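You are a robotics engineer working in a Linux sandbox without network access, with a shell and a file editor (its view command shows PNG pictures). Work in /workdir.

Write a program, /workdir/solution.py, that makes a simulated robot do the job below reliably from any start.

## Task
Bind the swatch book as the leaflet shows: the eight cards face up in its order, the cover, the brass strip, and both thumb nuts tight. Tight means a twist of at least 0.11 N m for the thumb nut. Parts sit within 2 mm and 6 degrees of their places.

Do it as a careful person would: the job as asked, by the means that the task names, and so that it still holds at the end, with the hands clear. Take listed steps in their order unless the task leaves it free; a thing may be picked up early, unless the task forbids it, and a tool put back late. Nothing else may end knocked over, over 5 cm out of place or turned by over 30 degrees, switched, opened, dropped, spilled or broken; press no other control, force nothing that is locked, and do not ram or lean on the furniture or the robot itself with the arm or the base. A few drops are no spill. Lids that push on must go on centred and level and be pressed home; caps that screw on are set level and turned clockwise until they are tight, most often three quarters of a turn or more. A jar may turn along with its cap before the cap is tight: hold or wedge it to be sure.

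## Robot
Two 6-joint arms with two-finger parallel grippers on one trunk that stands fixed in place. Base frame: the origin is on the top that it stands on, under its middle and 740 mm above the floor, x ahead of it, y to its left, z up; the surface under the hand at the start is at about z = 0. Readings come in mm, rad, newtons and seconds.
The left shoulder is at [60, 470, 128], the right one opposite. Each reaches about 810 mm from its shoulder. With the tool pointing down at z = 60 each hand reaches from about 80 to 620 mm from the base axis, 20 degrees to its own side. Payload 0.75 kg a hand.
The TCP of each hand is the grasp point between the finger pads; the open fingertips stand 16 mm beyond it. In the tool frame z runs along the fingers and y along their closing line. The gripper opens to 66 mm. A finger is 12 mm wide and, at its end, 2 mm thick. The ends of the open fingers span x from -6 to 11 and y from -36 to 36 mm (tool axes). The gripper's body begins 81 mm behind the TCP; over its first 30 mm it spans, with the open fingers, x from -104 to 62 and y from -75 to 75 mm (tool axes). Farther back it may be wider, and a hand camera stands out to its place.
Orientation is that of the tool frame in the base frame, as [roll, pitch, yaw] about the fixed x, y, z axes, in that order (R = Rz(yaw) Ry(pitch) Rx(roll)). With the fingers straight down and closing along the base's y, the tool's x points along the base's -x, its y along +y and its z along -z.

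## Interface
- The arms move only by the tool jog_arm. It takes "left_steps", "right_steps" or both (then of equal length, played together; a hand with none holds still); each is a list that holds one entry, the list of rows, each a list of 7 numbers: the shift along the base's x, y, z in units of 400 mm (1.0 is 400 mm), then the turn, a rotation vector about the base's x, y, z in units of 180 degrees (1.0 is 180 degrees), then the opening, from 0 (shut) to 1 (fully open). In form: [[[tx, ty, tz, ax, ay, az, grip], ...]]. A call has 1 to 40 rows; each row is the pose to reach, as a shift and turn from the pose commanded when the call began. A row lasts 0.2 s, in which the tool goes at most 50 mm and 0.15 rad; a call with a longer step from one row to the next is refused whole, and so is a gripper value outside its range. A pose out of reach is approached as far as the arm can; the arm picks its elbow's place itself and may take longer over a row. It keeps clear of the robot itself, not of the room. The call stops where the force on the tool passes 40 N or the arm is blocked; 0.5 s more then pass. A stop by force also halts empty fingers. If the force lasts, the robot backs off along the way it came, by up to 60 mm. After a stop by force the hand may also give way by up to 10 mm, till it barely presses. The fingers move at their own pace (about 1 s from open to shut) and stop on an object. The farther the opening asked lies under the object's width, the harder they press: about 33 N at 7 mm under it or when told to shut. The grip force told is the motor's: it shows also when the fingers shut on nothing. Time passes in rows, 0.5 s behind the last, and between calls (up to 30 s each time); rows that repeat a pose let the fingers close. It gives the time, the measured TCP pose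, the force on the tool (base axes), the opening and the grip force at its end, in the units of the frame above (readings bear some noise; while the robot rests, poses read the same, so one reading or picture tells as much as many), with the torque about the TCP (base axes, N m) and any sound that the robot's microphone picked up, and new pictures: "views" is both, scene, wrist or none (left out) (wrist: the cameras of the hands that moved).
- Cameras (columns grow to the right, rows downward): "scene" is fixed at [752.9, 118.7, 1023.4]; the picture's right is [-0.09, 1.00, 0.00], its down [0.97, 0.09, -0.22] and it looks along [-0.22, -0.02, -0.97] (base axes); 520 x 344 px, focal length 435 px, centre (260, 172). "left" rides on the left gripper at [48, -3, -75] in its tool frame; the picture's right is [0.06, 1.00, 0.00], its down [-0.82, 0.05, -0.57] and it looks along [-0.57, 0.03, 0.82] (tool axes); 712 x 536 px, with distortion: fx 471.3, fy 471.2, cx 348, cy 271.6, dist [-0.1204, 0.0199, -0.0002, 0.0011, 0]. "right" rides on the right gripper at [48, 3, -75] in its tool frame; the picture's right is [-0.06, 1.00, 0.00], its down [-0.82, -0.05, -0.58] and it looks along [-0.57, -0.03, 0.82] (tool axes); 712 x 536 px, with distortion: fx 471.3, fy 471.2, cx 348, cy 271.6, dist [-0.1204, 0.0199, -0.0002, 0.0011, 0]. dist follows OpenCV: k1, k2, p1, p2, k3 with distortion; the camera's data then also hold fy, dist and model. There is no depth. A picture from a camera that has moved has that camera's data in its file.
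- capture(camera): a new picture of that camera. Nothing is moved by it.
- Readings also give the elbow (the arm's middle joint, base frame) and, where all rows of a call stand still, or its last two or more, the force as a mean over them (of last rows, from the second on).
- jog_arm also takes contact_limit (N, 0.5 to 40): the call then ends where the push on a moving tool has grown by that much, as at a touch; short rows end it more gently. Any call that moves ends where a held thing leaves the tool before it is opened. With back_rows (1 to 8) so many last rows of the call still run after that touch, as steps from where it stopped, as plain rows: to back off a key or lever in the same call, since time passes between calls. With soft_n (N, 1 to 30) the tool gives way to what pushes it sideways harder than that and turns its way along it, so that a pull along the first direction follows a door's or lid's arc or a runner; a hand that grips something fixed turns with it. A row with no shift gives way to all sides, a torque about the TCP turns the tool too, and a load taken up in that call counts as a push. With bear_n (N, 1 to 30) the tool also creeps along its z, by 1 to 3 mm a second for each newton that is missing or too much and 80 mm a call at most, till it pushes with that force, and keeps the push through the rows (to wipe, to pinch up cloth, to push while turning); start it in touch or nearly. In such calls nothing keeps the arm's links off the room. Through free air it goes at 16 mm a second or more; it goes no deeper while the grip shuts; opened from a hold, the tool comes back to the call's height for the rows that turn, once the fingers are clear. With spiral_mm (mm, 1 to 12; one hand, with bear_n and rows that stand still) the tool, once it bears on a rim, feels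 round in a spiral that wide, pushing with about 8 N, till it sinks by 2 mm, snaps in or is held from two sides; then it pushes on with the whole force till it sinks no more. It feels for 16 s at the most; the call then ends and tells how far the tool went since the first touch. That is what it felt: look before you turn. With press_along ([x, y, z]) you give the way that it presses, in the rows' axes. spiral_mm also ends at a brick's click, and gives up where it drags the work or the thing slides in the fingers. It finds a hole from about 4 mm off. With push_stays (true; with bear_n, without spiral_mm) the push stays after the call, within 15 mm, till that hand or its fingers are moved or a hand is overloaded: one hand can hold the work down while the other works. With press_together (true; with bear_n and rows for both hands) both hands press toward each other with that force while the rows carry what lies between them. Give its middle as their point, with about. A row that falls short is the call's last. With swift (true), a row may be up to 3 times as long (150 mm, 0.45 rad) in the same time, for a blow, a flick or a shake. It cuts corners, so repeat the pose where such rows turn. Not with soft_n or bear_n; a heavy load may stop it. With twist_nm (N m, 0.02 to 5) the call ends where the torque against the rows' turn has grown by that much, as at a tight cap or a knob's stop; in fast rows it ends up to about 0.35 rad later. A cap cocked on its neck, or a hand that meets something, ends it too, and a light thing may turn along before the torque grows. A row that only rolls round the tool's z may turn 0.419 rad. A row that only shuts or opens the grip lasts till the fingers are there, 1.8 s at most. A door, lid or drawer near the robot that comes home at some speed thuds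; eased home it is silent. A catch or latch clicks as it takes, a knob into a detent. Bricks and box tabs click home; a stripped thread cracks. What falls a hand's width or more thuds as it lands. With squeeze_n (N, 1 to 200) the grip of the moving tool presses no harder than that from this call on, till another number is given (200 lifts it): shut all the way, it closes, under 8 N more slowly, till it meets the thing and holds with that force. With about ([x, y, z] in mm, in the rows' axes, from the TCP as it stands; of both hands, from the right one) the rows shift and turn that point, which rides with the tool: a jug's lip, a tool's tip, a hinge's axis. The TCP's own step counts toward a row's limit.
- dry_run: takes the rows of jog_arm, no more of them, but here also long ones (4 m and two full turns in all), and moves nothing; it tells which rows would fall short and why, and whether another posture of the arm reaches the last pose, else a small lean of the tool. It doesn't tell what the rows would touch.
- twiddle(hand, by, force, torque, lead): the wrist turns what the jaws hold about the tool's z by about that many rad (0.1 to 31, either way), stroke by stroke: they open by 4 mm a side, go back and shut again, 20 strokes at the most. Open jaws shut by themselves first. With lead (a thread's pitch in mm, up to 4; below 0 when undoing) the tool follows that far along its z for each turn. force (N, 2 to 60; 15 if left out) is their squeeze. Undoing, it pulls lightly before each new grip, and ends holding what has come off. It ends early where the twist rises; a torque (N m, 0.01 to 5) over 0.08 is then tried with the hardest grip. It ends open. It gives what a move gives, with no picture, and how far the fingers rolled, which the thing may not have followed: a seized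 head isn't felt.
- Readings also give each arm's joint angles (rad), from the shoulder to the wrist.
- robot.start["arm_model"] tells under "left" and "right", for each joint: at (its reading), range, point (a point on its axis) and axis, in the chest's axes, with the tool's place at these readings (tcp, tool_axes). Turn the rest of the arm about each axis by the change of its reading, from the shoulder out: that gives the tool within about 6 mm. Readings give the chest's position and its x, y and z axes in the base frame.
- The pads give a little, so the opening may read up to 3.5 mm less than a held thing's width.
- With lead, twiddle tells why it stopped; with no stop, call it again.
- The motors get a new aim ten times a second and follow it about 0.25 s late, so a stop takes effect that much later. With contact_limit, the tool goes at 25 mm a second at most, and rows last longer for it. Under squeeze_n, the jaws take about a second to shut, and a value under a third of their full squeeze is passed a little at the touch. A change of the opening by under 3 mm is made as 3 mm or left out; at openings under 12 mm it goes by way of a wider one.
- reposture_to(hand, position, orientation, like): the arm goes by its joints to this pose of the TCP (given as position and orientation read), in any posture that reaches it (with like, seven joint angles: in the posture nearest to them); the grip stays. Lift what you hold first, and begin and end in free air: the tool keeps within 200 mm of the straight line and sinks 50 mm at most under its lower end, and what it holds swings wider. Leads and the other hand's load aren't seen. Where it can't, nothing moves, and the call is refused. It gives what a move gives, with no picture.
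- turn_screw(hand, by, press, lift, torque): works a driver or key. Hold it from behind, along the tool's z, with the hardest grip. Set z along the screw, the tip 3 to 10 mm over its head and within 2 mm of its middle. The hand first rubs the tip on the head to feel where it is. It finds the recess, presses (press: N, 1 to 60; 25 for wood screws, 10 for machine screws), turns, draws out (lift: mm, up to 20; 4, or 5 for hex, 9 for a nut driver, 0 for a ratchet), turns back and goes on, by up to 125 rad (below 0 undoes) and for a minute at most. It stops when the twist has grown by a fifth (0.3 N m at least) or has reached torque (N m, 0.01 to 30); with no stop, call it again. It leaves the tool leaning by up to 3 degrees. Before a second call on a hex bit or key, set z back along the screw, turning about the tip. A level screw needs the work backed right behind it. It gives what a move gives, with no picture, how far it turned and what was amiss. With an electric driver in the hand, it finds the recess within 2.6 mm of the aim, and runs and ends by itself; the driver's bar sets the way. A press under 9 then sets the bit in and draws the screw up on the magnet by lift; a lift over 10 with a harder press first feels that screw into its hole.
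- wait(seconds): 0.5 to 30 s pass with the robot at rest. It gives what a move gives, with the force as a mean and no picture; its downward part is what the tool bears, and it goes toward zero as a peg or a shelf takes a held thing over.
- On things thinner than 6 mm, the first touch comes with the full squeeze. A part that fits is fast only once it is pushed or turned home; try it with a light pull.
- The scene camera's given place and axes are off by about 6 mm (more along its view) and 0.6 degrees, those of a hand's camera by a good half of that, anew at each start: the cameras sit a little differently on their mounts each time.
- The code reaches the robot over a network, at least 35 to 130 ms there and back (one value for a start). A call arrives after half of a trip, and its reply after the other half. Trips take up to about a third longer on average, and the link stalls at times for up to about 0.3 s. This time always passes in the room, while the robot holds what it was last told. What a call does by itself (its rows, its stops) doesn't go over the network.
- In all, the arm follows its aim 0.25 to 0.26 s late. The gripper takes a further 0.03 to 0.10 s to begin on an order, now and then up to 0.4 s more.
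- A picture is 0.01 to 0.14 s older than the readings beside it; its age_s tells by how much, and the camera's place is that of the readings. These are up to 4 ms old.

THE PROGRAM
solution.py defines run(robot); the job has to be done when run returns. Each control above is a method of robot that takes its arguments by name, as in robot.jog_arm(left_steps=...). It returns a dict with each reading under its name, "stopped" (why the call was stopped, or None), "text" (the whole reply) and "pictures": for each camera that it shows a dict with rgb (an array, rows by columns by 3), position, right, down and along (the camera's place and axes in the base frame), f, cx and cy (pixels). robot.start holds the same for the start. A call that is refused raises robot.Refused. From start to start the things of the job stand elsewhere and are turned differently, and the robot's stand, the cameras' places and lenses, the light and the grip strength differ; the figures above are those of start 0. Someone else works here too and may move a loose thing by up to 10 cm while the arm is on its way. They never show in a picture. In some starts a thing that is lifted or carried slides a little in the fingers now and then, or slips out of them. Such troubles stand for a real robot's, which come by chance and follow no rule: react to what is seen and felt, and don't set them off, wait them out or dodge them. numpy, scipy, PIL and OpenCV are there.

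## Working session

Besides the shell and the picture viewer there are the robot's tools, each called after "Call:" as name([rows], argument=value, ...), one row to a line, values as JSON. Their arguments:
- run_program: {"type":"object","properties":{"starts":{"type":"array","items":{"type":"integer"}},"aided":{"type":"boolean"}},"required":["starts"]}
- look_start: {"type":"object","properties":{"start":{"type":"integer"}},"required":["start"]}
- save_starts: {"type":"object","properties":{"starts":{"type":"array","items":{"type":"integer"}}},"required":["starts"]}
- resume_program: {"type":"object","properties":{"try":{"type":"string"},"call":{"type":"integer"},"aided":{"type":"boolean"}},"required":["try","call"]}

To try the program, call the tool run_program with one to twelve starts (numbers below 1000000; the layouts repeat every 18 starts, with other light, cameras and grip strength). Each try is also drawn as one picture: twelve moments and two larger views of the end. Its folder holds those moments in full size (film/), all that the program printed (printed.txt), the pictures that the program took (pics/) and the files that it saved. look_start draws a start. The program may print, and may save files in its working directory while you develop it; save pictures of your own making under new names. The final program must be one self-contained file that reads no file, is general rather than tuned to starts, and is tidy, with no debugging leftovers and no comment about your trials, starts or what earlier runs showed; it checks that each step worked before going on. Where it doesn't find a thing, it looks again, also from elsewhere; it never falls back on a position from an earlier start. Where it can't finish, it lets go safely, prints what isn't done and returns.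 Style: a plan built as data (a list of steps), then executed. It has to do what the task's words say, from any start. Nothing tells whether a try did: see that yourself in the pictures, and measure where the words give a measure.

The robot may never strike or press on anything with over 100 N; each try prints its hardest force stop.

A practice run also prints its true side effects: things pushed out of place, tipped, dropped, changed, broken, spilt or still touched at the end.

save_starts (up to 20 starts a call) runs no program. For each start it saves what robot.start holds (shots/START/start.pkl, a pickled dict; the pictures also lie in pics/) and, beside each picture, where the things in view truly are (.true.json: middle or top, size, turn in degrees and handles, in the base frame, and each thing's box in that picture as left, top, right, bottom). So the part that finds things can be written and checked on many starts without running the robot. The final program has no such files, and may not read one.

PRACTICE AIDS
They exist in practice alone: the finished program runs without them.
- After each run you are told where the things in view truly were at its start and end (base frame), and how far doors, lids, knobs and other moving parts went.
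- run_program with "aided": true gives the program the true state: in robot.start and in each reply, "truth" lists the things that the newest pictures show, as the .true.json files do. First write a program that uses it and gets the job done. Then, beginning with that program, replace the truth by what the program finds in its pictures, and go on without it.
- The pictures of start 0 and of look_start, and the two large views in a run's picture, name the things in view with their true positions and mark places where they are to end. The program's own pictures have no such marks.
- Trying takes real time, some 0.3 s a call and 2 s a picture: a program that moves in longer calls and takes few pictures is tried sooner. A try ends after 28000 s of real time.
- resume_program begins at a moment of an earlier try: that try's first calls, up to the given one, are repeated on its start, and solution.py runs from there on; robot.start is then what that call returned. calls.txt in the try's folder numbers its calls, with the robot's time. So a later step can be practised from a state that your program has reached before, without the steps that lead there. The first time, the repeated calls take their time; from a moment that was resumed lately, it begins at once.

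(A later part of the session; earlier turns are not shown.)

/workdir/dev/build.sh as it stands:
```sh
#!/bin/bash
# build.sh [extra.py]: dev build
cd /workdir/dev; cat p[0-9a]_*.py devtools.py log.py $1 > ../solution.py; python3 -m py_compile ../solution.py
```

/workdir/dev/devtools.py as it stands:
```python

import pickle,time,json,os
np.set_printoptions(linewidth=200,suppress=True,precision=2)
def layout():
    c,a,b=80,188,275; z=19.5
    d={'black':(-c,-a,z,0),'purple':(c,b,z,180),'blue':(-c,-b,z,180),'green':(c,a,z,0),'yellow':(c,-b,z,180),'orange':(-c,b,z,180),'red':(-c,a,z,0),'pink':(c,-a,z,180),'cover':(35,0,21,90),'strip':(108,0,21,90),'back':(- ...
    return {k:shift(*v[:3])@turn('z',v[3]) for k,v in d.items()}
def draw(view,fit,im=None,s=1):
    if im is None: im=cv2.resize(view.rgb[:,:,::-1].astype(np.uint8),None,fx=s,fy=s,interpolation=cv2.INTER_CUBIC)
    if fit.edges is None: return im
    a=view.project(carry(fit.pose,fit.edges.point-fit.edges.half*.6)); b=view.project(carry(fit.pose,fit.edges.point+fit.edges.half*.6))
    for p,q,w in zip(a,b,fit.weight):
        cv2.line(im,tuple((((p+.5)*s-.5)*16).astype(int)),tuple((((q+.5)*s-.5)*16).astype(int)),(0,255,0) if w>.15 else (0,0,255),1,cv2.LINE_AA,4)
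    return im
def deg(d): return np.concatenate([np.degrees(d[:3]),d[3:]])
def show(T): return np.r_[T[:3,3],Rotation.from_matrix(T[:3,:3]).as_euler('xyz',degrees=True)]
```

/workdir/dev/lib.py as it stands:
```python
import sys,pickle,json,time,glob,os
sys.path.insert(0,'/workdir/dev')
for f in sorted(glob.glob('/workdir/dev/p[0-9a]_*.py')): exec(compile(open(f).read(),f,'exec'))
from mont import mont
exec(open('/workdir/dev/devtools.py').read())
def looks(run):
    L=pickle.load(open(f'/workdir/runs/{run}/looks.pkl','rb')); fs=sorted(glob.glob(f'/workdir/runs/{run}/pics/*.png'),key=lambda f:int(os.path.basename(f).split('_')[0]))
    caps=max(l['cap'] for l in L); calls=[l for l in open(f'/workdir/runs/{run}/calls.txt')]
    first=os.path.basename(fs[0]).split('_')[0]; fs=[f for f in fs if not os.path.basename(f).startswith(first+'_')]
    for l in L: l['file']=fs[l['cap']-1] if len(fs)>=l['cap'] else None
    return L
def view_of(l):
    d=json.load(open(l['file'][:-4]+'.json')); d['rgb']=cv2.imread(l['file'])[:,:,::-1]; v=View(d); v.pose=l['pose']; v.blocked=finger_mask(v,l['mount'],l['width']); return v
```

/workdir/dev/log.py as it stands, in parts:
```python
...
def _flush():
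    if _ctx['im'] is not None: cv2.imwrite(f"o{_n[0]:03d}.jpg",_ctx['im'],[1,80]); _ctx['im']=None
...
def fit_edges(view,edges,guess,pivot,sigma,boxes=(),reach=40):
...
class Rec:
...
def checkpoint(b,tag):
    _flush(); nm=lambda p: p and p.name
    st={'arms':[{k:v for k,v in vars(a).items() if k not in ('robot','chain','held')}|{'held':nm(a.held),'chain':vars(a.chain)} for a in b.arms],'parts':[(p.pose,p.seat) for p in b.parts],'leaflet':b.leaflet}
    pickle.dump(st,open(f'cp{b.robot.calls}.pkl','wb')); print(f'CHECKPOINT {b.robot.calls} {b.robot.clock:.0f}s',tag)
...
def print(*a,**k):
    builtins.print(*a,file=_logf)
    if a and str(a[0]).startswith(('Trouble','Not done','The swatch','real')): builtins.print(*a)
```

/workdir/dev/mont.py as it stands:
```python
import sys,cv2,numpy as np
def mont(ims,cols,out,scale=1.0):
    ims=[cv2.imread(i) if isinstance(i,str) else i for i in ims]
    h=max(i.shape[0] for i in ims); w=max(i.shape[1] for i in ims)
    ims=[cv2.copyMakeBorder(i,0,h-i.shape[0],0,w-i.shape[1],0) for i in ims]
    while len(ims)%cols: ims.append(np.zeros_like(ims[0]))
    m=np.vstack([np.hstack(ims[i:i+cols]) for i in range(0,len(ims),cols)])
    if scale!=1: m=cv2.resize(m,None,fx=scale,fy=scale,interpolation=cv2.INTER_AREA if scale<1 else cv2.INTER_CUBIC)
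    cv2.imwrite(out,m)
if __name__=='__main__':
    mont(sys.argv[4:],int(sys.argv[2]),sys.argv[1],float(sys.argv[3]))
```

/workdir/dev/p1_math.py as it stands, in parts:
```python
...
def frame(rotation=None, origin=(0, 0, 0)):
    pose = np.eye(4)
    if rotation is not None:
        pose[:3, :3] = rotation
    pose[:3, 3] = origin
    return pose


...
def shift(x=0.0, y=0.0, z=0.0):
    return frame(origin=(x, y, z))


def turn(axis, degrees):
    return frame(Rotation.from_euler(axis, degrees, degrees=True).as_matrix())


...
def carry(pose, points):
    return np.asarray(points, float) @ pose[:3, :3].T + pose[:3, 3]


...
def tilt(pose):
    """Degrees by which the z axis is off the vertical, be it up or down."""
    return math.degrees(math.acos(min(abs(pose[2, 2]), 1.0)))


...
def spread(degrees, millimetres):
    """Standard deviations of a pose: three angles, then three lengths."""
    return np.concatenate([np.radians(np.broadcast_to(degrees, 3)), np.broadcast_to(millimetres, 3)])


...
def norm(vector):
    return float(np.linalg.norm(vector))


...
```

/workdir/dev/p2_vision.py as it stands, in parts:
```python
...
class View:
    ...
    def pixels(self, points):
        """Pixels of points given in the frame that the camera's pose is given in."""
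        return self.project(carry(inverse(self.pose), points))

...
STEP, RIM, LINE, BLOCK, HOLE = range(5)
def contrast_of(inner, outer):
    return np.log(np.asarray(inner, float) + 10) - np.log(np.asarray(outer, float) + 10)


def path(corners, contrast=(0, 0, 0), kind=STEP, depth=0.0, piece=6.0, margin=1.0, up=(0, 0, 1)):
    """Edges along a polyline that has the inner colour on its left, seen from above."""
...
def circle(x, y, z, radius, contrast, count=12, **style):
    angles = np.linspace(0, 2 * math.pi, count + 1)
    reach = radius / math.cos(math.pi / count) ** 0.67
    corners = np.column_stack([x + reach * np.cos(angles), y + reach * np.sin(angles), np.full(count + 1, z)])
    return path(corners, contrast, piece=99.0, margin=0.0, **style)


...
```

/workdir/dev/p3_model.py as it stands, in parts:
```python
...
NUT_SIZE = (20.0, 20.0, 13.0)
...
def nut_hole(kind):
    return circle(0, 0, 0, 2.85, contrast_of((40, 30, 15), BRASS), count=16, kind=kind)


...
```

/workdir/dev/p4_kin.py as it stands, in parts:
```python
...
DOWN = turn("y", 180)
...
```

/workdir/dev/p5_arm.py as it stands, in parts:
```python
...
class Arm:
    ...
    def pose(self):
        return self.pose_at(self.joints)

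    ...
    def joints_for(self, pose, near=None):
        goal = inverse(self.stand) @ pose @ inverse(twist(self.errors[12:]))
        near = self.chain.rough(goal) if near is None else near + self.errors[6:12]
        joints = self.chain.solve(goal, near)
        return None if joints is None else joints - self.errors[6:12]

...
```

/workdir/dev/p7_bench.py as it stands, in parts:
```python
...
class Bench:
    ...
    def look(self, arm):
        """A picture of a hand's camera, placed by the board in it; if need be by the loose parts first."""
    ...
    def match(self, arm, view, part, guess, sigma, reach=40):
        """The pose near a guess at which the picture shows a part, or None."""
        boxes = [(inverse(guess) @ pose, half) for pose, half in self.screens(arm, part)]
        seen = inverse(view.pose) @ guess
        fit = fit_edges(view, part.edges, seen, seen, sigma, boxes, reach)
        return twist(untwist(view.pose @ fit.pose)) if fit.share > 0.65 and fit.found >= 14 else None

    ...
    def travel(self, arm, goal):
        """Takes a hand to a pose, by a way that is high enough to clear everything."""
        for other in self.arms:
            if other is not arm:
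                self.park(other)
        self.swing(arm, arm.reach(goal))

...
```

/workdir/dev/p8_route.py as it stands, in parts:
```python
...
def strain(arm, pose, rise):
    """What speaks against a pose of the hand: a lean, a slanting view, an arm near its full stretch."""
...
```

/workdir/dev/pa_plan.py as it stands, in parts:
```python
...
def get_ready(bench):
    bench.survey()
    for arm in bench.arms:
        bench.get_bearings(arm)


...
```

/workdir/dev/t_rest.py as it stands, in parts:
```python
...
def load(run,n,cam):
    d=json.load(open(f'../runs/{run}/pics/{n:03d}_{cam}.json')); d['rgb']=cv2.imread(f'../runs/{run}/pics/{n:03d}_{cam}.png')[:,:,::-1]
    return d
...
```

```bash
cd /workdir/runs/030_start22; sed -n 30,70p log.txt | cut -c1-200; echo ------; cd ../030_start27; grep -n "tighten thumb nut 1" log.txt | head -1; sed -n '/tighten thumb nut 1/,$p' log.txt | grep -v " o[0-9]* \|off_posts" | cut -c1-220 | grep -v centre
```

```text
     off_posts 0.54 h 32.6 [ 0.25 -0.37 34.69 -0.28 -0.57  0.15]
[64 122s] sink right [-0.4  -0.09 -0.03  0.34  0.46  0.87]
  o15 register r24 138 0.75 d [ 0.08  0.02  0.03  0.28  0.16 -0.03]
  o15 locate_posts r12 77 0.94 d [-0.   -0.   -0.   -1.19  0.75 -0.  ]
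     back [-75.75  -1.19  17.    -0.    -0.    90.  ]
  o15 match black r24 117 0.79 d [ 8.12  0.76 -0.1  -1.12 -0.69  3.36]
     off_posts 1.25 h 6.5 [-1.12 -0.69  5.76  8.12  0.77 -0.04]
CHECKPOINT 68 127s put the purple on the posts t116
== purple left c0.1 lean-0 off-0 from [ 80.  277.   19.4   0.    0.  180. ] 
  o16 register r24 25 0.89 d [ 0.13 -0.11 -0.04 -4.38 -3.71 -1.36]
  o16 match purple r50 124 1.00 d [ 0.24  0.02 -0.04 -0.46  2.1  -0.68]
[82 158s] come_down left [-0.11 -0.05  0.26 -0.28  0.72 -1.23]
  o17 register r24 26 0.93 d [-0.12 -0.04  0.12 -0.01  0.05 -0.04]
  o17 match purple r50 117 1.00 d [ 0.17  0.02 -0.06  0.03 -0.14  0.07]
[86 162s] sink left [-0.21  0.01 -0.    0.7   1.    0.67]
[87 164s] grip 53.3 12.3
  o18 register r24 10 0.59 d [-0.03  0.04  0.05  0.15  0.1   0.08]
  o18 match purple r40 108 0.96 d [ 0.21 -0.01  0.21 -0.09  0.7   0.09]
  o19 register r24 102 0.72 d [ 0.18 -0.23  0.05  0.54 -2.66  0.47]
  o19 match purple r40 110 0.98 d [-0.08 -0.55 -0.02  0.02 -0.03 -3.54]
  STOP jog_arm stopped in row 1 (left hand): the held thing left the tool; the commanded pose is now the measured one
Trouble with 'put the purple on the posts': the left arm was stopped: stopped in row 1 (left hand): the held thing left the tool; the commanded pose is now the measured one
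CHECKPOINT 98 182s before recover
  o20 register r24 2 0.33 d [ 0.   -0.02 -0.02 -0.21  0.   -0.  ]
  o20 register r80 25 0.76 d [ 0.19  0.14  0.1  -0.49  0.19  0.18]
  o20 register r12 2 0.33 d [ 0.01 -0.02 -0.02 -0.18  0.   -0.03]
  o20 match purple r40 13 0.26 d [-4.73 10.97 -3.6  -1.38 -3.96  5.07]
  o20 match purple r100 12 0.31 d [ 0.18  3.69 -1.1  14.38 -4.45  5.94]
Trouble with 'put the purple on the posts': the purple is not in the fingers as it should be
CHECKPOINT 103 191s before recover
survey [('back', [-76.0, -1.0, 90.0]), ('purple', None), ('blue', [-78.0, -275.0, -178.0]), ('green', [80.0, 188.0, 0.0]), ('yellow', [82.0, -275.0, 180.0]), ('orange', [-80.0, 275.0, 180.0]), ('red',
Trouble with 'put the purple on the posts': the purple is not to be seen
CHECKPOINT 110 205s before recover
survey [('back', [-76.0, -1.0, 90.0]), ('purple', None), ('blue', [-78.0, -275.0, -178.0]), ('green', [80.0, 188.0, 0.0]), ('yellow', [82.0, -275.0, 180.0]), ('orange', [-80.0, 275.0, 180.0]), ('red',
Trouble with 'put the purple on the posts': the purple is not to be seen
CHECKPOINT 111 205s before recover
survey [('back', [-76.0, -1.0, 90.0]), ('purple', None), ('blue', [-78.0, -275.0, -178.0]), ('green', [80.0, 188.0, 0.0]), ('yellow', [82.0, -275.0, 180.0]), ('orange', [-80.0, 275.0, 180.0]), ('red',
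Trouble with 'put the purple on the posts': the purple is not to be seen
Not done: put the purple on the posts; put the blue on the posts; put the green on the posts; put the yellow on the posts; put the orange on the posts; put the red on the posts; put the pink on the po
real 180.8518784046173 cpu 15.60536733
------
436:CHECKPOINT 750 1244s tighten thumb nut 1 t1207
CHECKPOINT 750 1244s tighten thumb nut 1 t1207
[756 1258s] measure 5.55 [-92.62 -40.15  62.75]
[770 1279s] grip 18.6 24.6
[775 1289s] grip 18.9 24.3
[788 1312s] grip 18.9 23.9
[793 1322s] grip 18.6 24.1
[798 1331s] grip 18.8 24.0
[809 1350s] grip 18.9 23.8
[814 1361s] grip 18.5 23.8
[819 1371s] grip 18.8 23.8
[824 1382s] grip 18.9 23.8
[829 1392s] grip 18.6 23.3
[834 1403s] grip 18.8 24.2
[841 1418s] grip 19.0 23.9
[846 1433s] grip 18.8 23.5
  STOP jog_arm stopped in row 24 (left hand): the torque grew by the amount asked; the commanded pose is now the measured one
[848 1443s] roll 3.00 True 18.5 [-92.65 -38.39  65.82]
  STOP jog_arm stopped in row 7 (left hand): the torque grew by the amount asked; the commanded pose is now the measured one
[850 1447s] roll 0.30 True 18.6 [-92.4  -38.62  66.52]
[857 1459s] measure 0.46 [-93.05 -40.47  57.66]
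CHECKPOINT 857 1459s tighten thumb nut 2 t1768
[864 1477s] measure 5.54 [-92.44  39.66  62.74]
[880 1501s] grip 18.9 23.9
[885 1512s] grip 18.8 23.9
[894 1529s] grip 18.6 23.8
[899 1539s] grip 18.9 24.0
[904 1549s] grip 18.9 24.2
[909 1560s] grip 18.5 24.0
[914 1571s] grip 18.9 24.0
[919 1581s] grip 18.9 24.1
[924 1593s] grip 18.6 24.2
[929 1603s] grip 18.8 23.9
[934 1613s] grip 18.9 23.7
[939 1624s] grip 18.6 23.8
[946 1642s] grip 18.8 24.1
[953 1663s] grip 18.6 24.8
  STOP jog_arm stopped in row 4 (left hand): the torque grew by the amount asked; the commanded pose is now the measured one
[955 1665s] roll 3.00 True 18.8 [-91.55  39.88  65.  ]
[964 1679s] grip 18.6 23.8
  STOP jog_arm stopped in row 20 (left hand): the held thing left the tool; the commanded pose is now the measured one
Trouble with 'tighten thumb nut 2': the left arm was stopped: stopped in row 20 (left hand): the held thing left the tool; the commanded pose is now the measured one
CHECKPOINT 965 1686s before recover
survey [('back', [-75.0, 1.0, 90.0])]
[980 1720s] measure 0.69 [-92.68  39.37  57.89]
[994 1741s] grip 18.8 23.9
  STOP jog_arm stopped in row 7 (left hand): the torque grew by the amount asked; the commanded pose is now the measured one
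[996 1745s] roll 3.00 True 18.6 [-93.95  39.51  65.34]
[1011 1768s] grip 18.8 23.9
  STOP jog_arm stopped in row 16 (left hand): the torque grew by the amount asked; the commanded pose is now the measured one
[1013 1776s] roll 3.00 True 15.7 [-96.2   43.06  64.37]
  STOP jog_arm stopped in row 4 (left hand): the torque grew by the amount asked; the commanded pose is now the measured one
[1015 1778s] roll 0.30 True 15.5 [-95.2   42.39  64.43]
[1023 1793s] measure 0.14 [-89.19  35.82  57.34]
CHECKPOINT 1023 1793s take the hands clear t2692
The swatch book is bound.
real 2697.352950811386 cpu 59.08143063
```

```bash
cd /workdir/runs/030_start20; python3 /workdir/dev/mont.py /tmp/m.png 2 0.8 o087.jpg o088.jpg; ls film | head -20
```

```text
00_0s.png
01_52s.png
02_89s.png
03_148s.png
04_210s.png
05_327s.png
06_451s.png
07_651s.png
08_768s.png
09_916s.png
10_1039s.png
11_1173s.png
```

View /tmp/m.png

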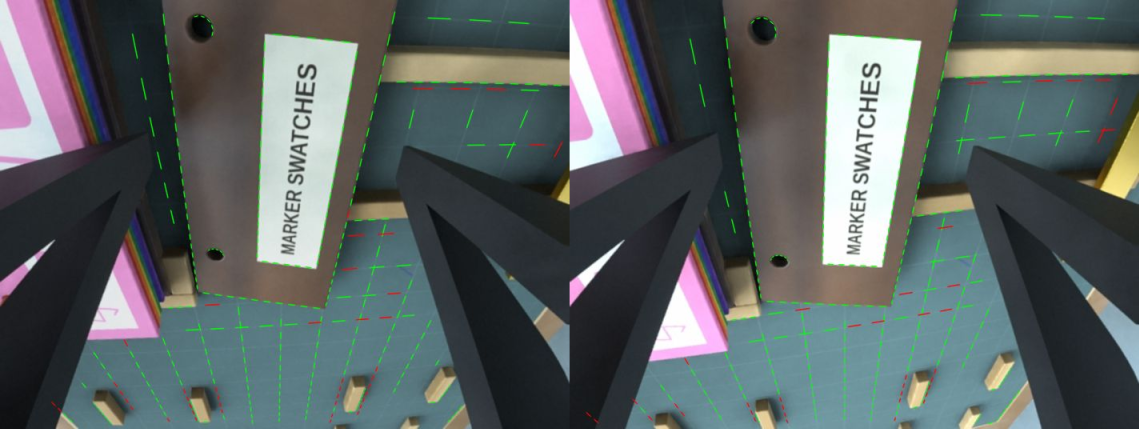

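```bash
cd /workdir; ls shots/1/pics shots/12/pics; python3 - <<'E'
import json,glob,cv2,numpy as np
ims=[]
for s in range(18):
    f=glob.glob(f'shots/{s}/pics/*scene*.true.json')[0]; d=json.load(open(f))
    T=d if isinstance(d,list) else d.get('things',d)
    if s==1: print([t for t in T if 'nut' in str(t.get('name'))])
    print(s,[(t.get('middle') or t.get('top'),t.get('turn'),t.get('tilt')) for t in T if 'nut' in t['name']], [(t['name'],t.get('middle') or t.get('top'),t.get('turn')) for t in T if 'mat' in t['name'] or 'board' in t['name']])
for s in (1,12):
    f=glob.glob(f'shots/{s}/pics/*scene.png')[0]; ims.append(cv2.resize(cv2.imread(f),None,fx=1.6,fy=1.6,interpolation=cv2.INTER_CUBIC))
cv2.imwrite('/tmp/m.png',np.hstack(ims))
E
```

```text
shots/1/pics:
000_left.json
000_left.png
000_left.true.json
000_right.json
000_right.png
000_right.true.json
000_scene.json
000_scene.png
000_scene.true.json

shots/12/pics:
000_left.json
000_left.png
000_left.true.json
000_right.json
000_right.png
000_right.true.json
000_scene.json
000_scene.png
000_scene.true.json
0 [(None, None, 0), (None, None, 0)] [('swatch work board', None, None)]
[{'name': 'thumb nut', 'centre': [454.0, -229.0, 8.0], 'size': [20.0, 20.0, 13.0], 'yaw': 0.0, 'tilt': 20, 'foot_top_z': [-1.0, 18.0], 'box': [128, 154, 137, 163]}, {'name': 'thumb nut', 'centre': [594.0, -5.0, 16.0], 'size': [20.0, 20.0, 13.0], 'yaw': -105.0, 'tilt': 0, 'foot_top_z': [9.0, 22.0], 'box': [222, 207, 231, 216]}]
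1 [(None, None, 20), (None, None, 0)] [('swatch work board', None, None)]
2 [(None, None, 0), (None, None, 0)] [('swatch work board', None, None)]
3 [(None, None, 0), (None, None, 0)] [('swatch work board', None, None)]
4 [(None, None, 0), (None, None, 0)] [('swatch work board', None, None)]
5 [(None, None, 0), (None, None, 0)] [('swatch work board', None, None)]
6 [(None, None, 0), (None, None, 0)] [('swatch work board', None, None)]
7 [(None, None, 0), (None, None, 0)] [('swatch work board', None, None)]
8 [(None, None, 0), (None, None, 0)] [('swatch work board', None, None)]
9 [(None, None, 0), (None, None, 0)] [('swatch work board', None, None)]
10 [(None, None, 0), (None, None, 0)] [('swatch work board', None, None)]
11 [(None, None, 0), (None, None, 0)] [('swatch work board', None, None)]
12 [(None, None, 42), (None, None, 0)] [('swatch work board', None, None)]
13 [(None, None, 0), (None, None, 0)] [('swatch work board', None, None)]
14 [(None, None, 0), (None, None, 0)] [('swatch work board', None, None)]
15 [(None, None, 0), (None, None, 0)] [('swatch work board', None, None)]
16 [(None, None, 0), (None, None, 0)] [('swatch work board', None, None)]
17 [(None, None, 0), (None, None, 0)] [('swatch work board', None, None)]
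```

View /tmp/m.png

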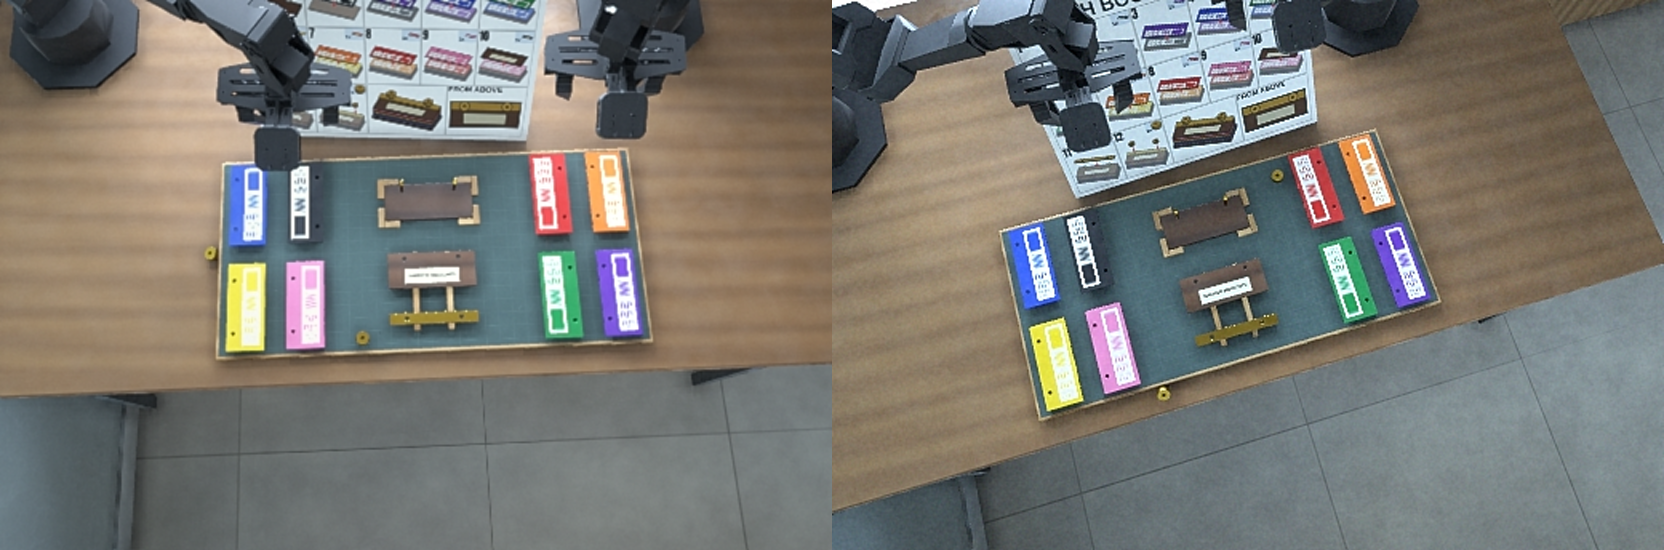

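```bash
cd /workdir/dev; cat > x1.py <<'E'

def run(robot):
    robot=Rec(robot); b=Bench(robot); get_ready(b)
    checkpoint(b,'ready')
    nut=max(b.nuts,key=lambda n: max(abs(n.pose[0,3])-155,abs(n.pose[1,3])-320))
    print('board',show(b.arms[0].board),'nut',show(nut.pose))
    arm=b.arms[1]
    for yaw in range(0,360,60):
        for h in (40,):
            best=None
            for lean in range(-40,41,10):
                P=shift(*nut.pose[:2,3],13)@turn('z',yaw)@DOWN@turn('y',lean)@shift(z=-h-13)
                c=strain(arm,P,0); j=arm.joints_for(P) if c<99 else None
                if j is not None and abs(j[5])<2.9 and (best is None or c<best[0]): best=c,P,lean
            if best:
                b.travel(arm,best[1]); v=b.look(arm); b.match(arm,v,nut,nut.pose,spread((7,7,8),(8,8,7)),100)
                print(yaw,best[0],best[2],[t for t in robot.truth if 'nut' in t['name']])
    _flush()
E
./build.sh x1.py
```

```text
(no output)
```

Call:
run_program(starts=[1,12], aided=true)

```text
start 1: the program ran to its end; ended at 85 s after 39 calls; force stops 0; side effects: none; picture: runs/031_start1/film.png
truly, at the start (base frame, mm): black swatch card middle [380.0, -88.0, 18.0], turned 0.0 degrees; purple swatch card middle [540.0, 375.0, 18.0], turned -180.0 degrees; blue swatch card middle [380.0, -175.0, 18.0], turned -180.0 degrees; green swatch card middle [540.0, 288.0, 18.0], turned 0.0 degrees; yellow swatch card middle [540.0, -175.0, 18.0], turned -180.0 degrees; orange swatch card middle [380.0, 375.0, 18.0], turned -180.0 degrees; red swatch card middle [380.0, 288.0, 18.0], turned 0.0 degrees; pink swatch card middle [540.0, -88.0, 18.0], turned -180.0 degrees; swatch book cover middle [495.0, 100.0, 19.0], turned 90.0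 degrees; brass strip middle [568.0, 100.0, 19.0], turned 90.0 degrees; thumb nut middle [454.0, -229.0, 8.0], turned 0.0 degrees; thumb nut middle [594.0, -5.0, 16.0], turned -105.0 degrees; swatch book leaflet middle [175.0, 57.0, 133.0], turned 87.0 degrees; swatch book back middle [385.0, 100.0, 32.0], turned 90.0 degrees; swatch work board middle [460.0, 100.0, 9.0], turned 90.0 degrees
truly, at the end (base frame, mm): black swatch card middle [380.0, -88.0, 18.0], turned 0.0 degrees; purple swatch card middle [540.0, 375.0, 18.0], turned -180.0 degrees; blue swatch card middle [380.0, -175.0, 18.0], turned -180.0 degrees; green swatch card middle [540.0, 288.0, 18.0], turned 0.0 degrees; yellow swatch card middle [540.0, -175.0, 18.0], turned -180.0 degrees; orange swatch card middle [380.0, 375.0, 18.0], turned -180.0 degrees; red swatch card middle [380.0, 288.0, 18.0], turned 0.0 degrees; pink swatch card middle [540.0, -88.0, 18.0], turned -180.0 degrees; swatch book cover middle [495.0, 100.0, 19.0], turned 90.0 degrees; brass strip middle [568.0, 100.0, 19.0], turned 90.0 degrees; thumb nut middle [454.0, -229.0, 8.0], turned 0.0 degrees; thumb nut middle [594.0, -5.0, 16.0], turned -105.0 degrees; swatch work board middle [460.0, 100.0, 9.0], turned 90.0 degrees; swatch book back middle [385.0, 100.0, 32.0], turned 90.0 degrees; swatch book leaflet middle [175.0, 57.0, 133.0], turned 87.0 degrees

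start 12: the program ran to its end; ended at 78 s after 32 calls; force stops 0; side effects: none; picture: runs/031_start12/film.png
truly, at the start (base frame, mm): black swatch card middle [380.0, -88.0, 18.0], turned 0.0 degrees; purple swatch card middle [540.0, 375.0, 18.0], turned 180.0 degrees; blue swatch card middle [380.0, -175.0, 18.0], turned 180.0 degrees; green swatch card middle [540.0, 288.0, 18.0], turned 0.0 degrees; yellow swatch card middle [540.0, -175.0, 18.0], turned 180.0 degrees; orange swatch card middle [380.0, 375.0, 18.0], turned 180.0 degrees; red swatch card middle [380.0, 288.0, 18.0], turned 0.0 degrees; pink swatch card middle [540.0, -88.0, 18.0], turned 180.0 degrees; swatch book cover middle [495.0, 100.0, 19.0], turned 90.0 degrees; brass strip middle [568.0, 100.0, 19.0], turned 90.0 degrees; thumb nut middle [626.0, -33.0, 9.0], turned -103.0 degrees; thumb nut middle [344.0, 234.0, 16.0], turned 37.0 degrees; swatch book leaflet middle [177.0, 116.0, 133.0], turned 93.0 degrees; swatch book back middle [385.0, 100.0, 32.0], turned 90.0 degrees; swatch work board middle [460.0, 100.0, 9.0], turned 90.0 degrees
truly, at the end (base frame, mm): black swatch card middle [380.0, -88.0, 18.0], turned 0.0 degrees; purple swatch card middle [540.0, 375.0, 18.0], turned 180.0 degrees; blue swatch card middle [380.0, -175.0, 18.0], turned 180.0 degrees; green swatch card middle [540.0, 288.0, 18.0], turned 0.0 degrees; yellow swatch card middle [540.0, -175.0, 18.0], turned 180.0 degrees; orange swatch card middle [380.0, 375.0, 18.0], turned 180.0 degrees; red swatch card middle [380.0, 288.0, 18.0], turned 0.0 degrees; pink swatch card middle [540.0, -88.0, 18.0], turned 180.0 degrees; swatch book cover middle [495.0, 100.0,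 19.0], turned 90.0 degrees; brass strip middle [568.0, 100.0, 19.0], turned 90.0 degrees; thumb nut middle [626.0, -33.0, 9.0], turned -103.0 degrees; thumb nut middle [344.0, 234.0, 16.0], turned 37.0 degrees; swatch work board middle [460.0, 100.0, 9.0], turned 90.0 degrees; swatch book back middle [385.0, 100.0, 32.0], turned 90.0 degrees; swatch book leaflet middle [177.0, 116.0, 133.0], turned 93.0 degrees
```

```bash
cd /workdir/runs; for r in 031_start1 031_start12; do tail -n +12 $r/log.txt | cut -c1-260; ls $r/*.jpg | tr '\n' ' '; done; cd /workdir/dev; python3 - <<'E'
from lib import *
ims=[]
for r,c in (('031_start1',(-6,-329,10)),('031_start12',(166,-133,10))):
    L=looks(r)[6:]
    for l in L[:5]:
        v=view_of(l); p=v.pixels(np.array([c]))[0].astype(int); im=cv2.imread(l['file']); im=cv2.copyMakeBorder(im,200,200,200,200,0)
        ims.append(cv2.resize(im[p[1]+200-90:p[1]+290,p[0]+110:p[0]+290],None,fx=1.7,fy=1.7))
    while len(ims)%5: ims.append(0*ims[0])
cv2.imwrite('/tmp/m.png',np.vstack([np.hstack(ims[i:i+5]) for i in range(0,len(ims),5)]))
E
```

```text
0 0.0 0 [{'name': 'thumb nut', 'centre': [454.0, -229.0, 8.0], 'size': [20.0, 20.0, 13.0], 'yaw': 0.0, 'tilt': 20, 'foot_top_z': [-1.0, 18.0]}, {'name': 'thumb nut', 'centre': [594.0, -5.0, 16.0], 'size': [20.0, 20.0, 13.0], 'yaw': -105.0, 'tilt': 0, 'foot_top
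  o10 register r24 62 0.64 d [ 0.07 -0.11 -0.01  0.18  0.3  -0.32]
  o10 match second r100 47 0.98 d [ 5.75 -7.06  0.05 -3.26 -1.91 -7.26]
60 0.0 0 [{'name': 'thumb nut', 'centre': [454.0, -229.0, 8.0], 'size': [20.0, 20.0, 13.0], 'yaw': 0.0, 'tilt': 20, 'foot_top_z': [-1.0, 18.0]}, {'name': 'thumb nut', 'centre': [594.0, -5.0, 16.0], 'size': [20.0, 20.0, 13.0], 'yaw': -105.0, 'tilt': 0, 'foot_to
  o11 register r24 75 0.68 d [-0.01 -0.04  0.02  0.31  0.37 -0.18]
  o11 match second r100 46 0.96 d [ 8.61  5.64 -0.01 -3.15 -1.7  -8.11]
120 0.0 0 [{'name': 'thumb nut', 'centre': [454.0, -229.0, 8.0], 'size': [20.0, 20.0, 13.0], 'yaw': 0.0, 'tilt': 20, 'foot_top_z': [-1.0, 18.0]}, {'name': 'thumb nut', 'centre': [594.0, -5.0, 16.0], 'size': [20.0, 20.0, 13.0], 'yaw': -105.0, 'tilt': 0, 'foot_t
  o12 register r24 35 0.67 d [ 0.12  0.13  0.01 -0.29  0.22  0.05]
  o12 match second r100 46 0.96 d [20.1  -0.32  0.04 -3.17 -1.69 -8.14]
180 0.0 0 [{'name': 'thumb nut', 'centre': [454.0, -229.0, 8.0], 'size': [20.0, 20.0, 13.0], 'yaw': 0.0, 'tilt': 20, 'foot_top_z': [-1.0, 18.0]}, {'name': 'thumb nut', 'centre': [594.0, -5.0, 16.0], 'size': [20.0, 20.0, 13.0], 'yaw': -105.0, 'tilt': 0, 'foot_t
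  o13 register r24 12 0.75 d [ 0.   -0.04  0.05 -0.61 -0.21  0.09]
  o13 match second r100 46 0.96 d [20.77 -2.    0.04 -2.81 -1.11 -6.53]
240 1.1662871024539867e-15 0 [{'name': 'thumb nut', 'centre': [454.0, -229.0, 8.0], 'size': [20.0, 20.0, 13.0], 'yaw': 0.0, 'tilt': 20, 'foot_top_z': [-1.0, 18.0]}, {'name': 'thumb nut', 'centre': [594.0, -5.0, 16.0], 'size': [20.0, 20.0, 13.0], 'yaw': -105.0,
  o14 register r24 12 0.75 d [ 0.04 -0.01 -0.03 -0.08 -0.3   0.02]
  o14 match second r100 29 0.60 d [-8.72 -1.26  0.07 -4.76  4.33  0.29]
300 0.0 0 [{'name': 'thumb nut', 'centre': [454.0, -229.0, 8.0], 'size': [20.0, 20.0, 13.0], 'yaw': 0.0, 'tilt': 20, 'foot_top_z': [-1.0, 18.0]}, {'name': 'thumb nut', 'centre': [594.0, -5.0, 16.0], 'size': [20.0, 20.0, 13.0], 'yaw': -105.0, 'tilt': 0, 'foot_t
031_start1/o001.jpg 031_start1/o002.jpg 031_start1/o003.jpg 031_start1/o004.jpg 031_start1/o005.jpg 031_start1/o006.jpg 031_start1/o007.jpg 031_start1/o008.jpg 031_start1/o009.jpg 031_start1/o010.jpg 031_start1/o011.jpg 031_start1/o012.jpg 031_start1/o013.jpg 031_start1/o014.jpg 60 7.195987042179733 -40 [{'name': 'thumb nut', 'centre': [626.0, -33.0, 9.0], 'size': [20.0, 20.0, 13.0], 'yaw': -103.0, 'tilt': 42, 'foot_top_z': [-5.0, 22.0]}, {'name': 'thumb nut', 'centre': [344.0, 234.0, 16.0], 'size': [20.0, 20.0, 13.0], 'yaw': 37.0, 't
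  o10 register r24 55 0.89 d [ 0.07 -0.13 -0.03 -1.54 -0.41  0.43]
  o10 match second r100 31 0.65 d [-0.46  5.9   0.01 -5.18 -3.82  0.72]
240 2.8772820289614027 40 [{'name': 'thumb nut', 'centre': [626.0, -33.0, 9.0], 'size': [20.0, 20.0, 13.0], 'yaw': -103.0, 'tilt': 42, 'foot_top_z': [-5.0, 22.0]}, {'name': 'thumb nut', 'centre': [344.0, 234.0, 16.0], 'size': [20.0, 20.0, 13.0], 'yaw': 37.0, '
031_start12/o001.jpg 031_start12/o002.jpg 031_start12/o003.jpg 031_start12/o004.jpg 031_start12/o005.jpg 031_start12/o006.jpg 031_start12/o007.jpg 031_start12/o008.jpg 031_start12/o009.jpg 031_start12/o010.jpg 
```

View /tmp/m.png

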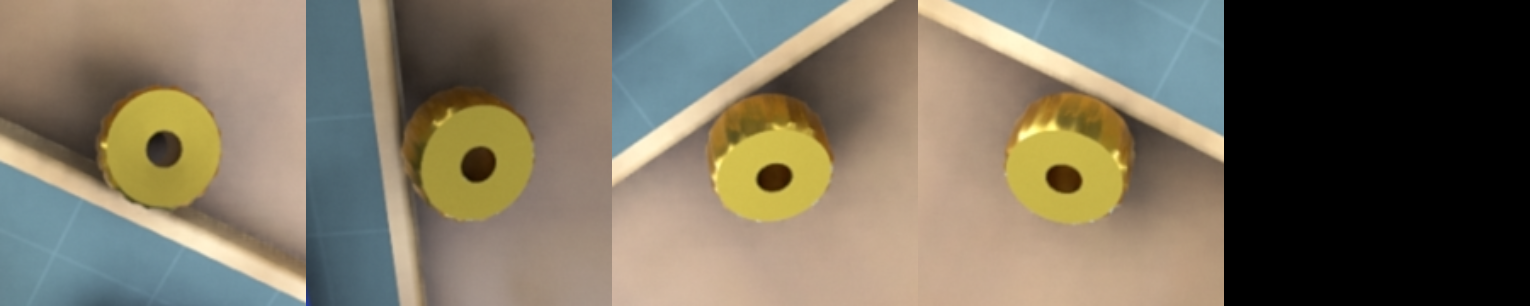

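```bash
cd /workdir/runs/031_start12; python3 /workdir/dev/mont.py /tmp/m.png 2 1 o010.jpg o011.jpg; tail -3 log.txt | cut -c1-150
```

```text
  o10 register r24 55 0.89 d [ 0.07 -0.13 -0.03 -1.54 -0.41  0.43]
  o10 match second r100 31 0.65 d [-0.46  5.9   0.01 -5.18 -3.82  0.72]
240 2.8772820289614027 40 [{'name': 'thumb nut', 'centre': [626.0, -33.0, 9.0], 'size': [20.0, 20.0, 13.0], 'yaw': -103.0, 'tilt': 42, 'foot_top_z': [[ WARN:0@0.008] global loadsave.cpp:275 findDecoder imread_('o011.jpg'): can't open/read file: check file path/integrity
Traceback (most recent call last):
  File "/workdir/dev/mont.py", line 11, in <module>
    mont(sys.argv[4:],int(sys.argv[2]),sys.argv[1],float(sys.argv[3]))
    ~~~~^^^^^^^^^^^^^^^^^^^^^^^^^^^^^^^^^^^^^^^^^^^^^^^^^^^^^^^^^^^^^^
  File "/workdir/dev/mont.py", line 4, in mont
    h=max(i.shape[0] for i in ims); w=max(i.shape[1] for i in ims)
  File "/workdir/dev/mont.py", line 4, in <genexpr>
    h=max(i.shape[0] for i in ims); w=max(i.shape[1] for i in ims)
          ^^^^^^^
AttributeError: 'NoneType' object has no attribute 'shape'
```

View /tmp/m.png

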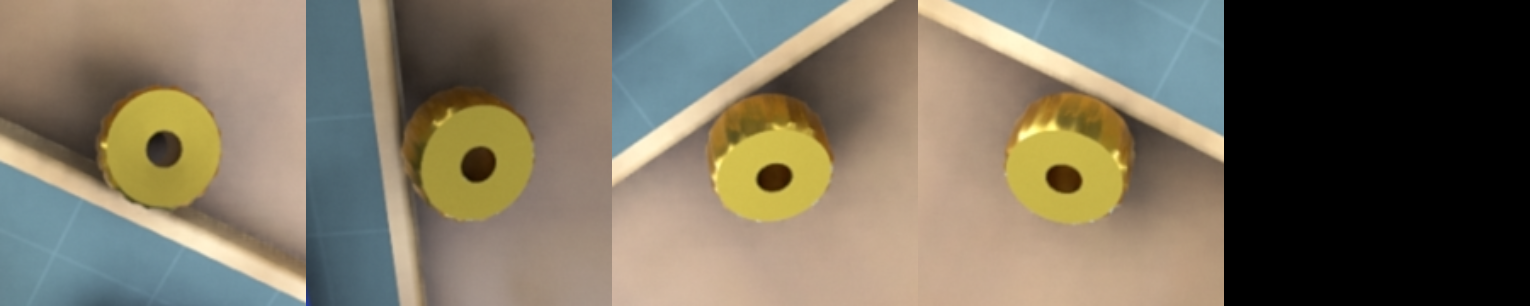

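```bash
cd /workdir/runs/031_start12; python3 /workdir/dev/mont.py /tmp/m2.png 2 1 o009.jpg o010.jpg; grep -n "^ *o9\|board" log.txt | cut -c1-150
```

```text
9:board [467.61  87.44   0.     0.     0.     0.53] nut [ 171.  -133.5   22.4    0.     0.     0. ]
10:  o9 register r24 43 0.91 d [ 1.07 -0.08 -0.46  3.49 -1.64 -2.38]
11:  o9 match second r100 23 0.48 d [ -0.32  -5.18   0.06  -3.12   0.27 -15.52]
```

View /tmp/m2.png

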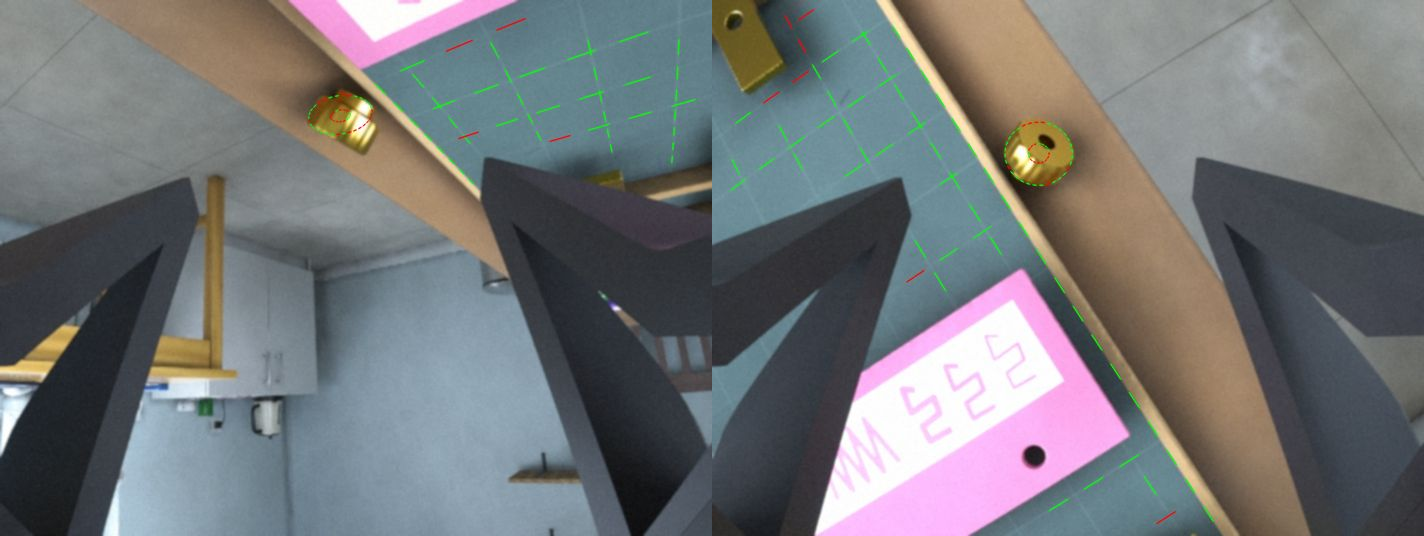

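```bash
cd /workdir/dev; cat > t_nut2.py <<'E'
from lib import *
def nut_outline(eye):
    """The edges of a nut as it looks from a point of its own frame."""
    radius, height, brass = NUT_SIZE[0] / 2 - 0.15, NUT_SIZE[2], contrast_of((190, 160, 65), (75, 80, 60))
    edges = circle(0, 0, 0, 9.27, brass, count=32, kind=RIM)
    if eye[2] > 0.25 * norm(eye):
        edges += nut_hole(STEP)
    foot = circle(0, 0, -height, RF, brass, count=32, kind=RIM)
    facing = (foot.out @ eye > 0.3 * norm(eye[:2])) & (norm(eye[:2]) > 0.2 * norm(eye))
    edges += foot[facing]
    if norm(eye[:2]) > 0.35 * norm(eye):
        for side in (-1, 1):
            out = np.cross(eye, (0, 0, side)) / norm(eye[:2])
            edges += path([out * radius - (0, 0, 1), out * radius - (0, 0, height - 1)], brass, kind=RIM, piece=2.0, margin=0.5, up=np.cross(out, (0,0,-1)))
    return edges
RF=9.5
def ways(xy,ground):
    for lean,count in ((0,1),(22,6),(45,10),(68,12),(90,12)):
        for yaw in np.arange(count)*360/count:
            way=turn('z',yaw)@turn('y',lean); s,c=math.sin(math.radians(lean)),math.cos(math.radians(lean))
            yield shift(*xy,ground+9.5*s+6.5*c)@way@shift(z=6.5)
if __name__=='__main__':
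  ims=[]
  for r,c,t in (('031_start1',(-3,-327),(-6,-329,8)),('031_start12',(171,-133.5),(166,-133,9))):
    for l in looks(r)[4:]:
        v=view_of(l); res=[]; t0=time.time()
        for g in ways(c,0):
            seen=inverse(v.pose)@g; eye=inverse(seen)[:3,3]
            if eye[2]<-0.15*norm(eye): continue
            mid=seen@shift(z=-6.5)
            f=fit_edges(v,nut_outline(eye),seen,mid,spread((8,8,0.1),(4,4,4)),(),40)
            f=fit_edges(v,nut_outline(inverse(f.pose)[:3,3]),f.pose,f.pose@shift(z=-6.5),spread((8,8,0.1),(2,2,2)),(),8)
            res.append((f.weight.sum()-0.35*len(f.weight) if f.weight is not None else -99,f))
        res.sort(key=lambda e:-e[0]); print(r,l['n'],'%.1fs'%(time.time()-t0))
        last=[]
        for m,f in res:
            P=v.pose@f.pose
            if all(norm(P[:3,2]-a)>0.2 for a in last) and len(last)<3:
                last.append(P[:3,2]); print('   %.1f %.0f %.2f'%(m,f.found,f.share),carry(P,(0,0,-6.5))-t,'tilt %.0f az %.0f'%(tilt(P),math.degrees(math.atan2(P[1,2],P[0,2]))))
        f=res[0][1]; im=draw(v,f,s=3); p=(v.pixels(np.array([t]))[0]*3).astype(int); im=cv2.copyMakeBorder(im,200,200,200,200,0); ims.append(im[p[1]+20:p[1]+380,p[0]+20:p[0]+380])
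  cv2.imwrite('/tmp/m.png',np.vstack([np.hstack(ims[i:i+4]) for i in range(0,8,4)]))
E
python3 t_nut2.py
```

```text
031_start1 9 1.0s
   17.4 43 0.90 [ 0.68 -0.76 -1.25] tilt 19 az -97
   4.7 33 0.69 [-3.46 -1.53  9.16] tilt 14 az 129
   3.6 32 0.67 [-1.82  0.12  9.82] tilt 28 az -167
031_start1 10 1.0s
   25.7 55 0.90 [ 0.38 -0.16  0.58] tilt 25 az -99
   18.7 50 0.82 [ 0.23 -0.11  4.54] tilt 37 az -104
   7.7 35 0.65 [0.04 4.54 4.72] tilt 67 az 90
031_start1 11 1.0s
   21.1 47 0.98 [-0.4  -0.13  0.63] tilt 25 az -85
   20.4 47 0.98 [-1.44 -0.73 -0.89] tilt 18 az -57
   11.8 48 0.79 [-1.04 -0.24  4.95] tilt 39 az -67
031_start1 12 1.0s
   20.5 68 0.97 [-1.9  -0.86 -3.18] tilt 16 az -74
   6.9 35 0.64 [0.06 6.27 2.76] tilt 81 az 90
   4.0 46 0.65 [2.39 0.58 8.45] tilt 33 az -79
031_start1 13 1.0s
   12.7 55 0.77 [0.33 0.17 1.62] tilt 21 az -94
   6.2 35 0.64 [-0.8   5.63 -3.72] tilt 80 az 90
   0.4 39 0.64 [1.22 0.86 8.51] tilt 25 az 46
031_start1 14 1.0s
   12.6 53 0.75 [-0.15 -0.14  0.69] tilt 22 az -91
   -0.3 30 0.62 [-1.1   0.71  7.35] tilt 22 az 101
   -0.9 38 0.54 [ 0.24 -2.77 -4.19] tilt 78 az 106
031_start12 9 0.8s
   6.7 37 0.69 [ 2.19 -5.11  5.6 ] tilt 44 az -0
   -2.7 30 0.55 [1.83 3.09 1.31] tilt 54 az 144
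   -2.8 29 0.53 [ 3.25  2.6  -0.03] tilt 60 az 126
031_start12 10 1.0s
   14.9 55 0.77 [ 0.53  0.47 -1.03] tilt 42 az 5
   1.8 41 0.58 [  2.61   4.6  -11.99] tilt 77 az -155
   0.5 42 0.59 [ 1.5   1.38 -1.77] tilt 31 az -89
```

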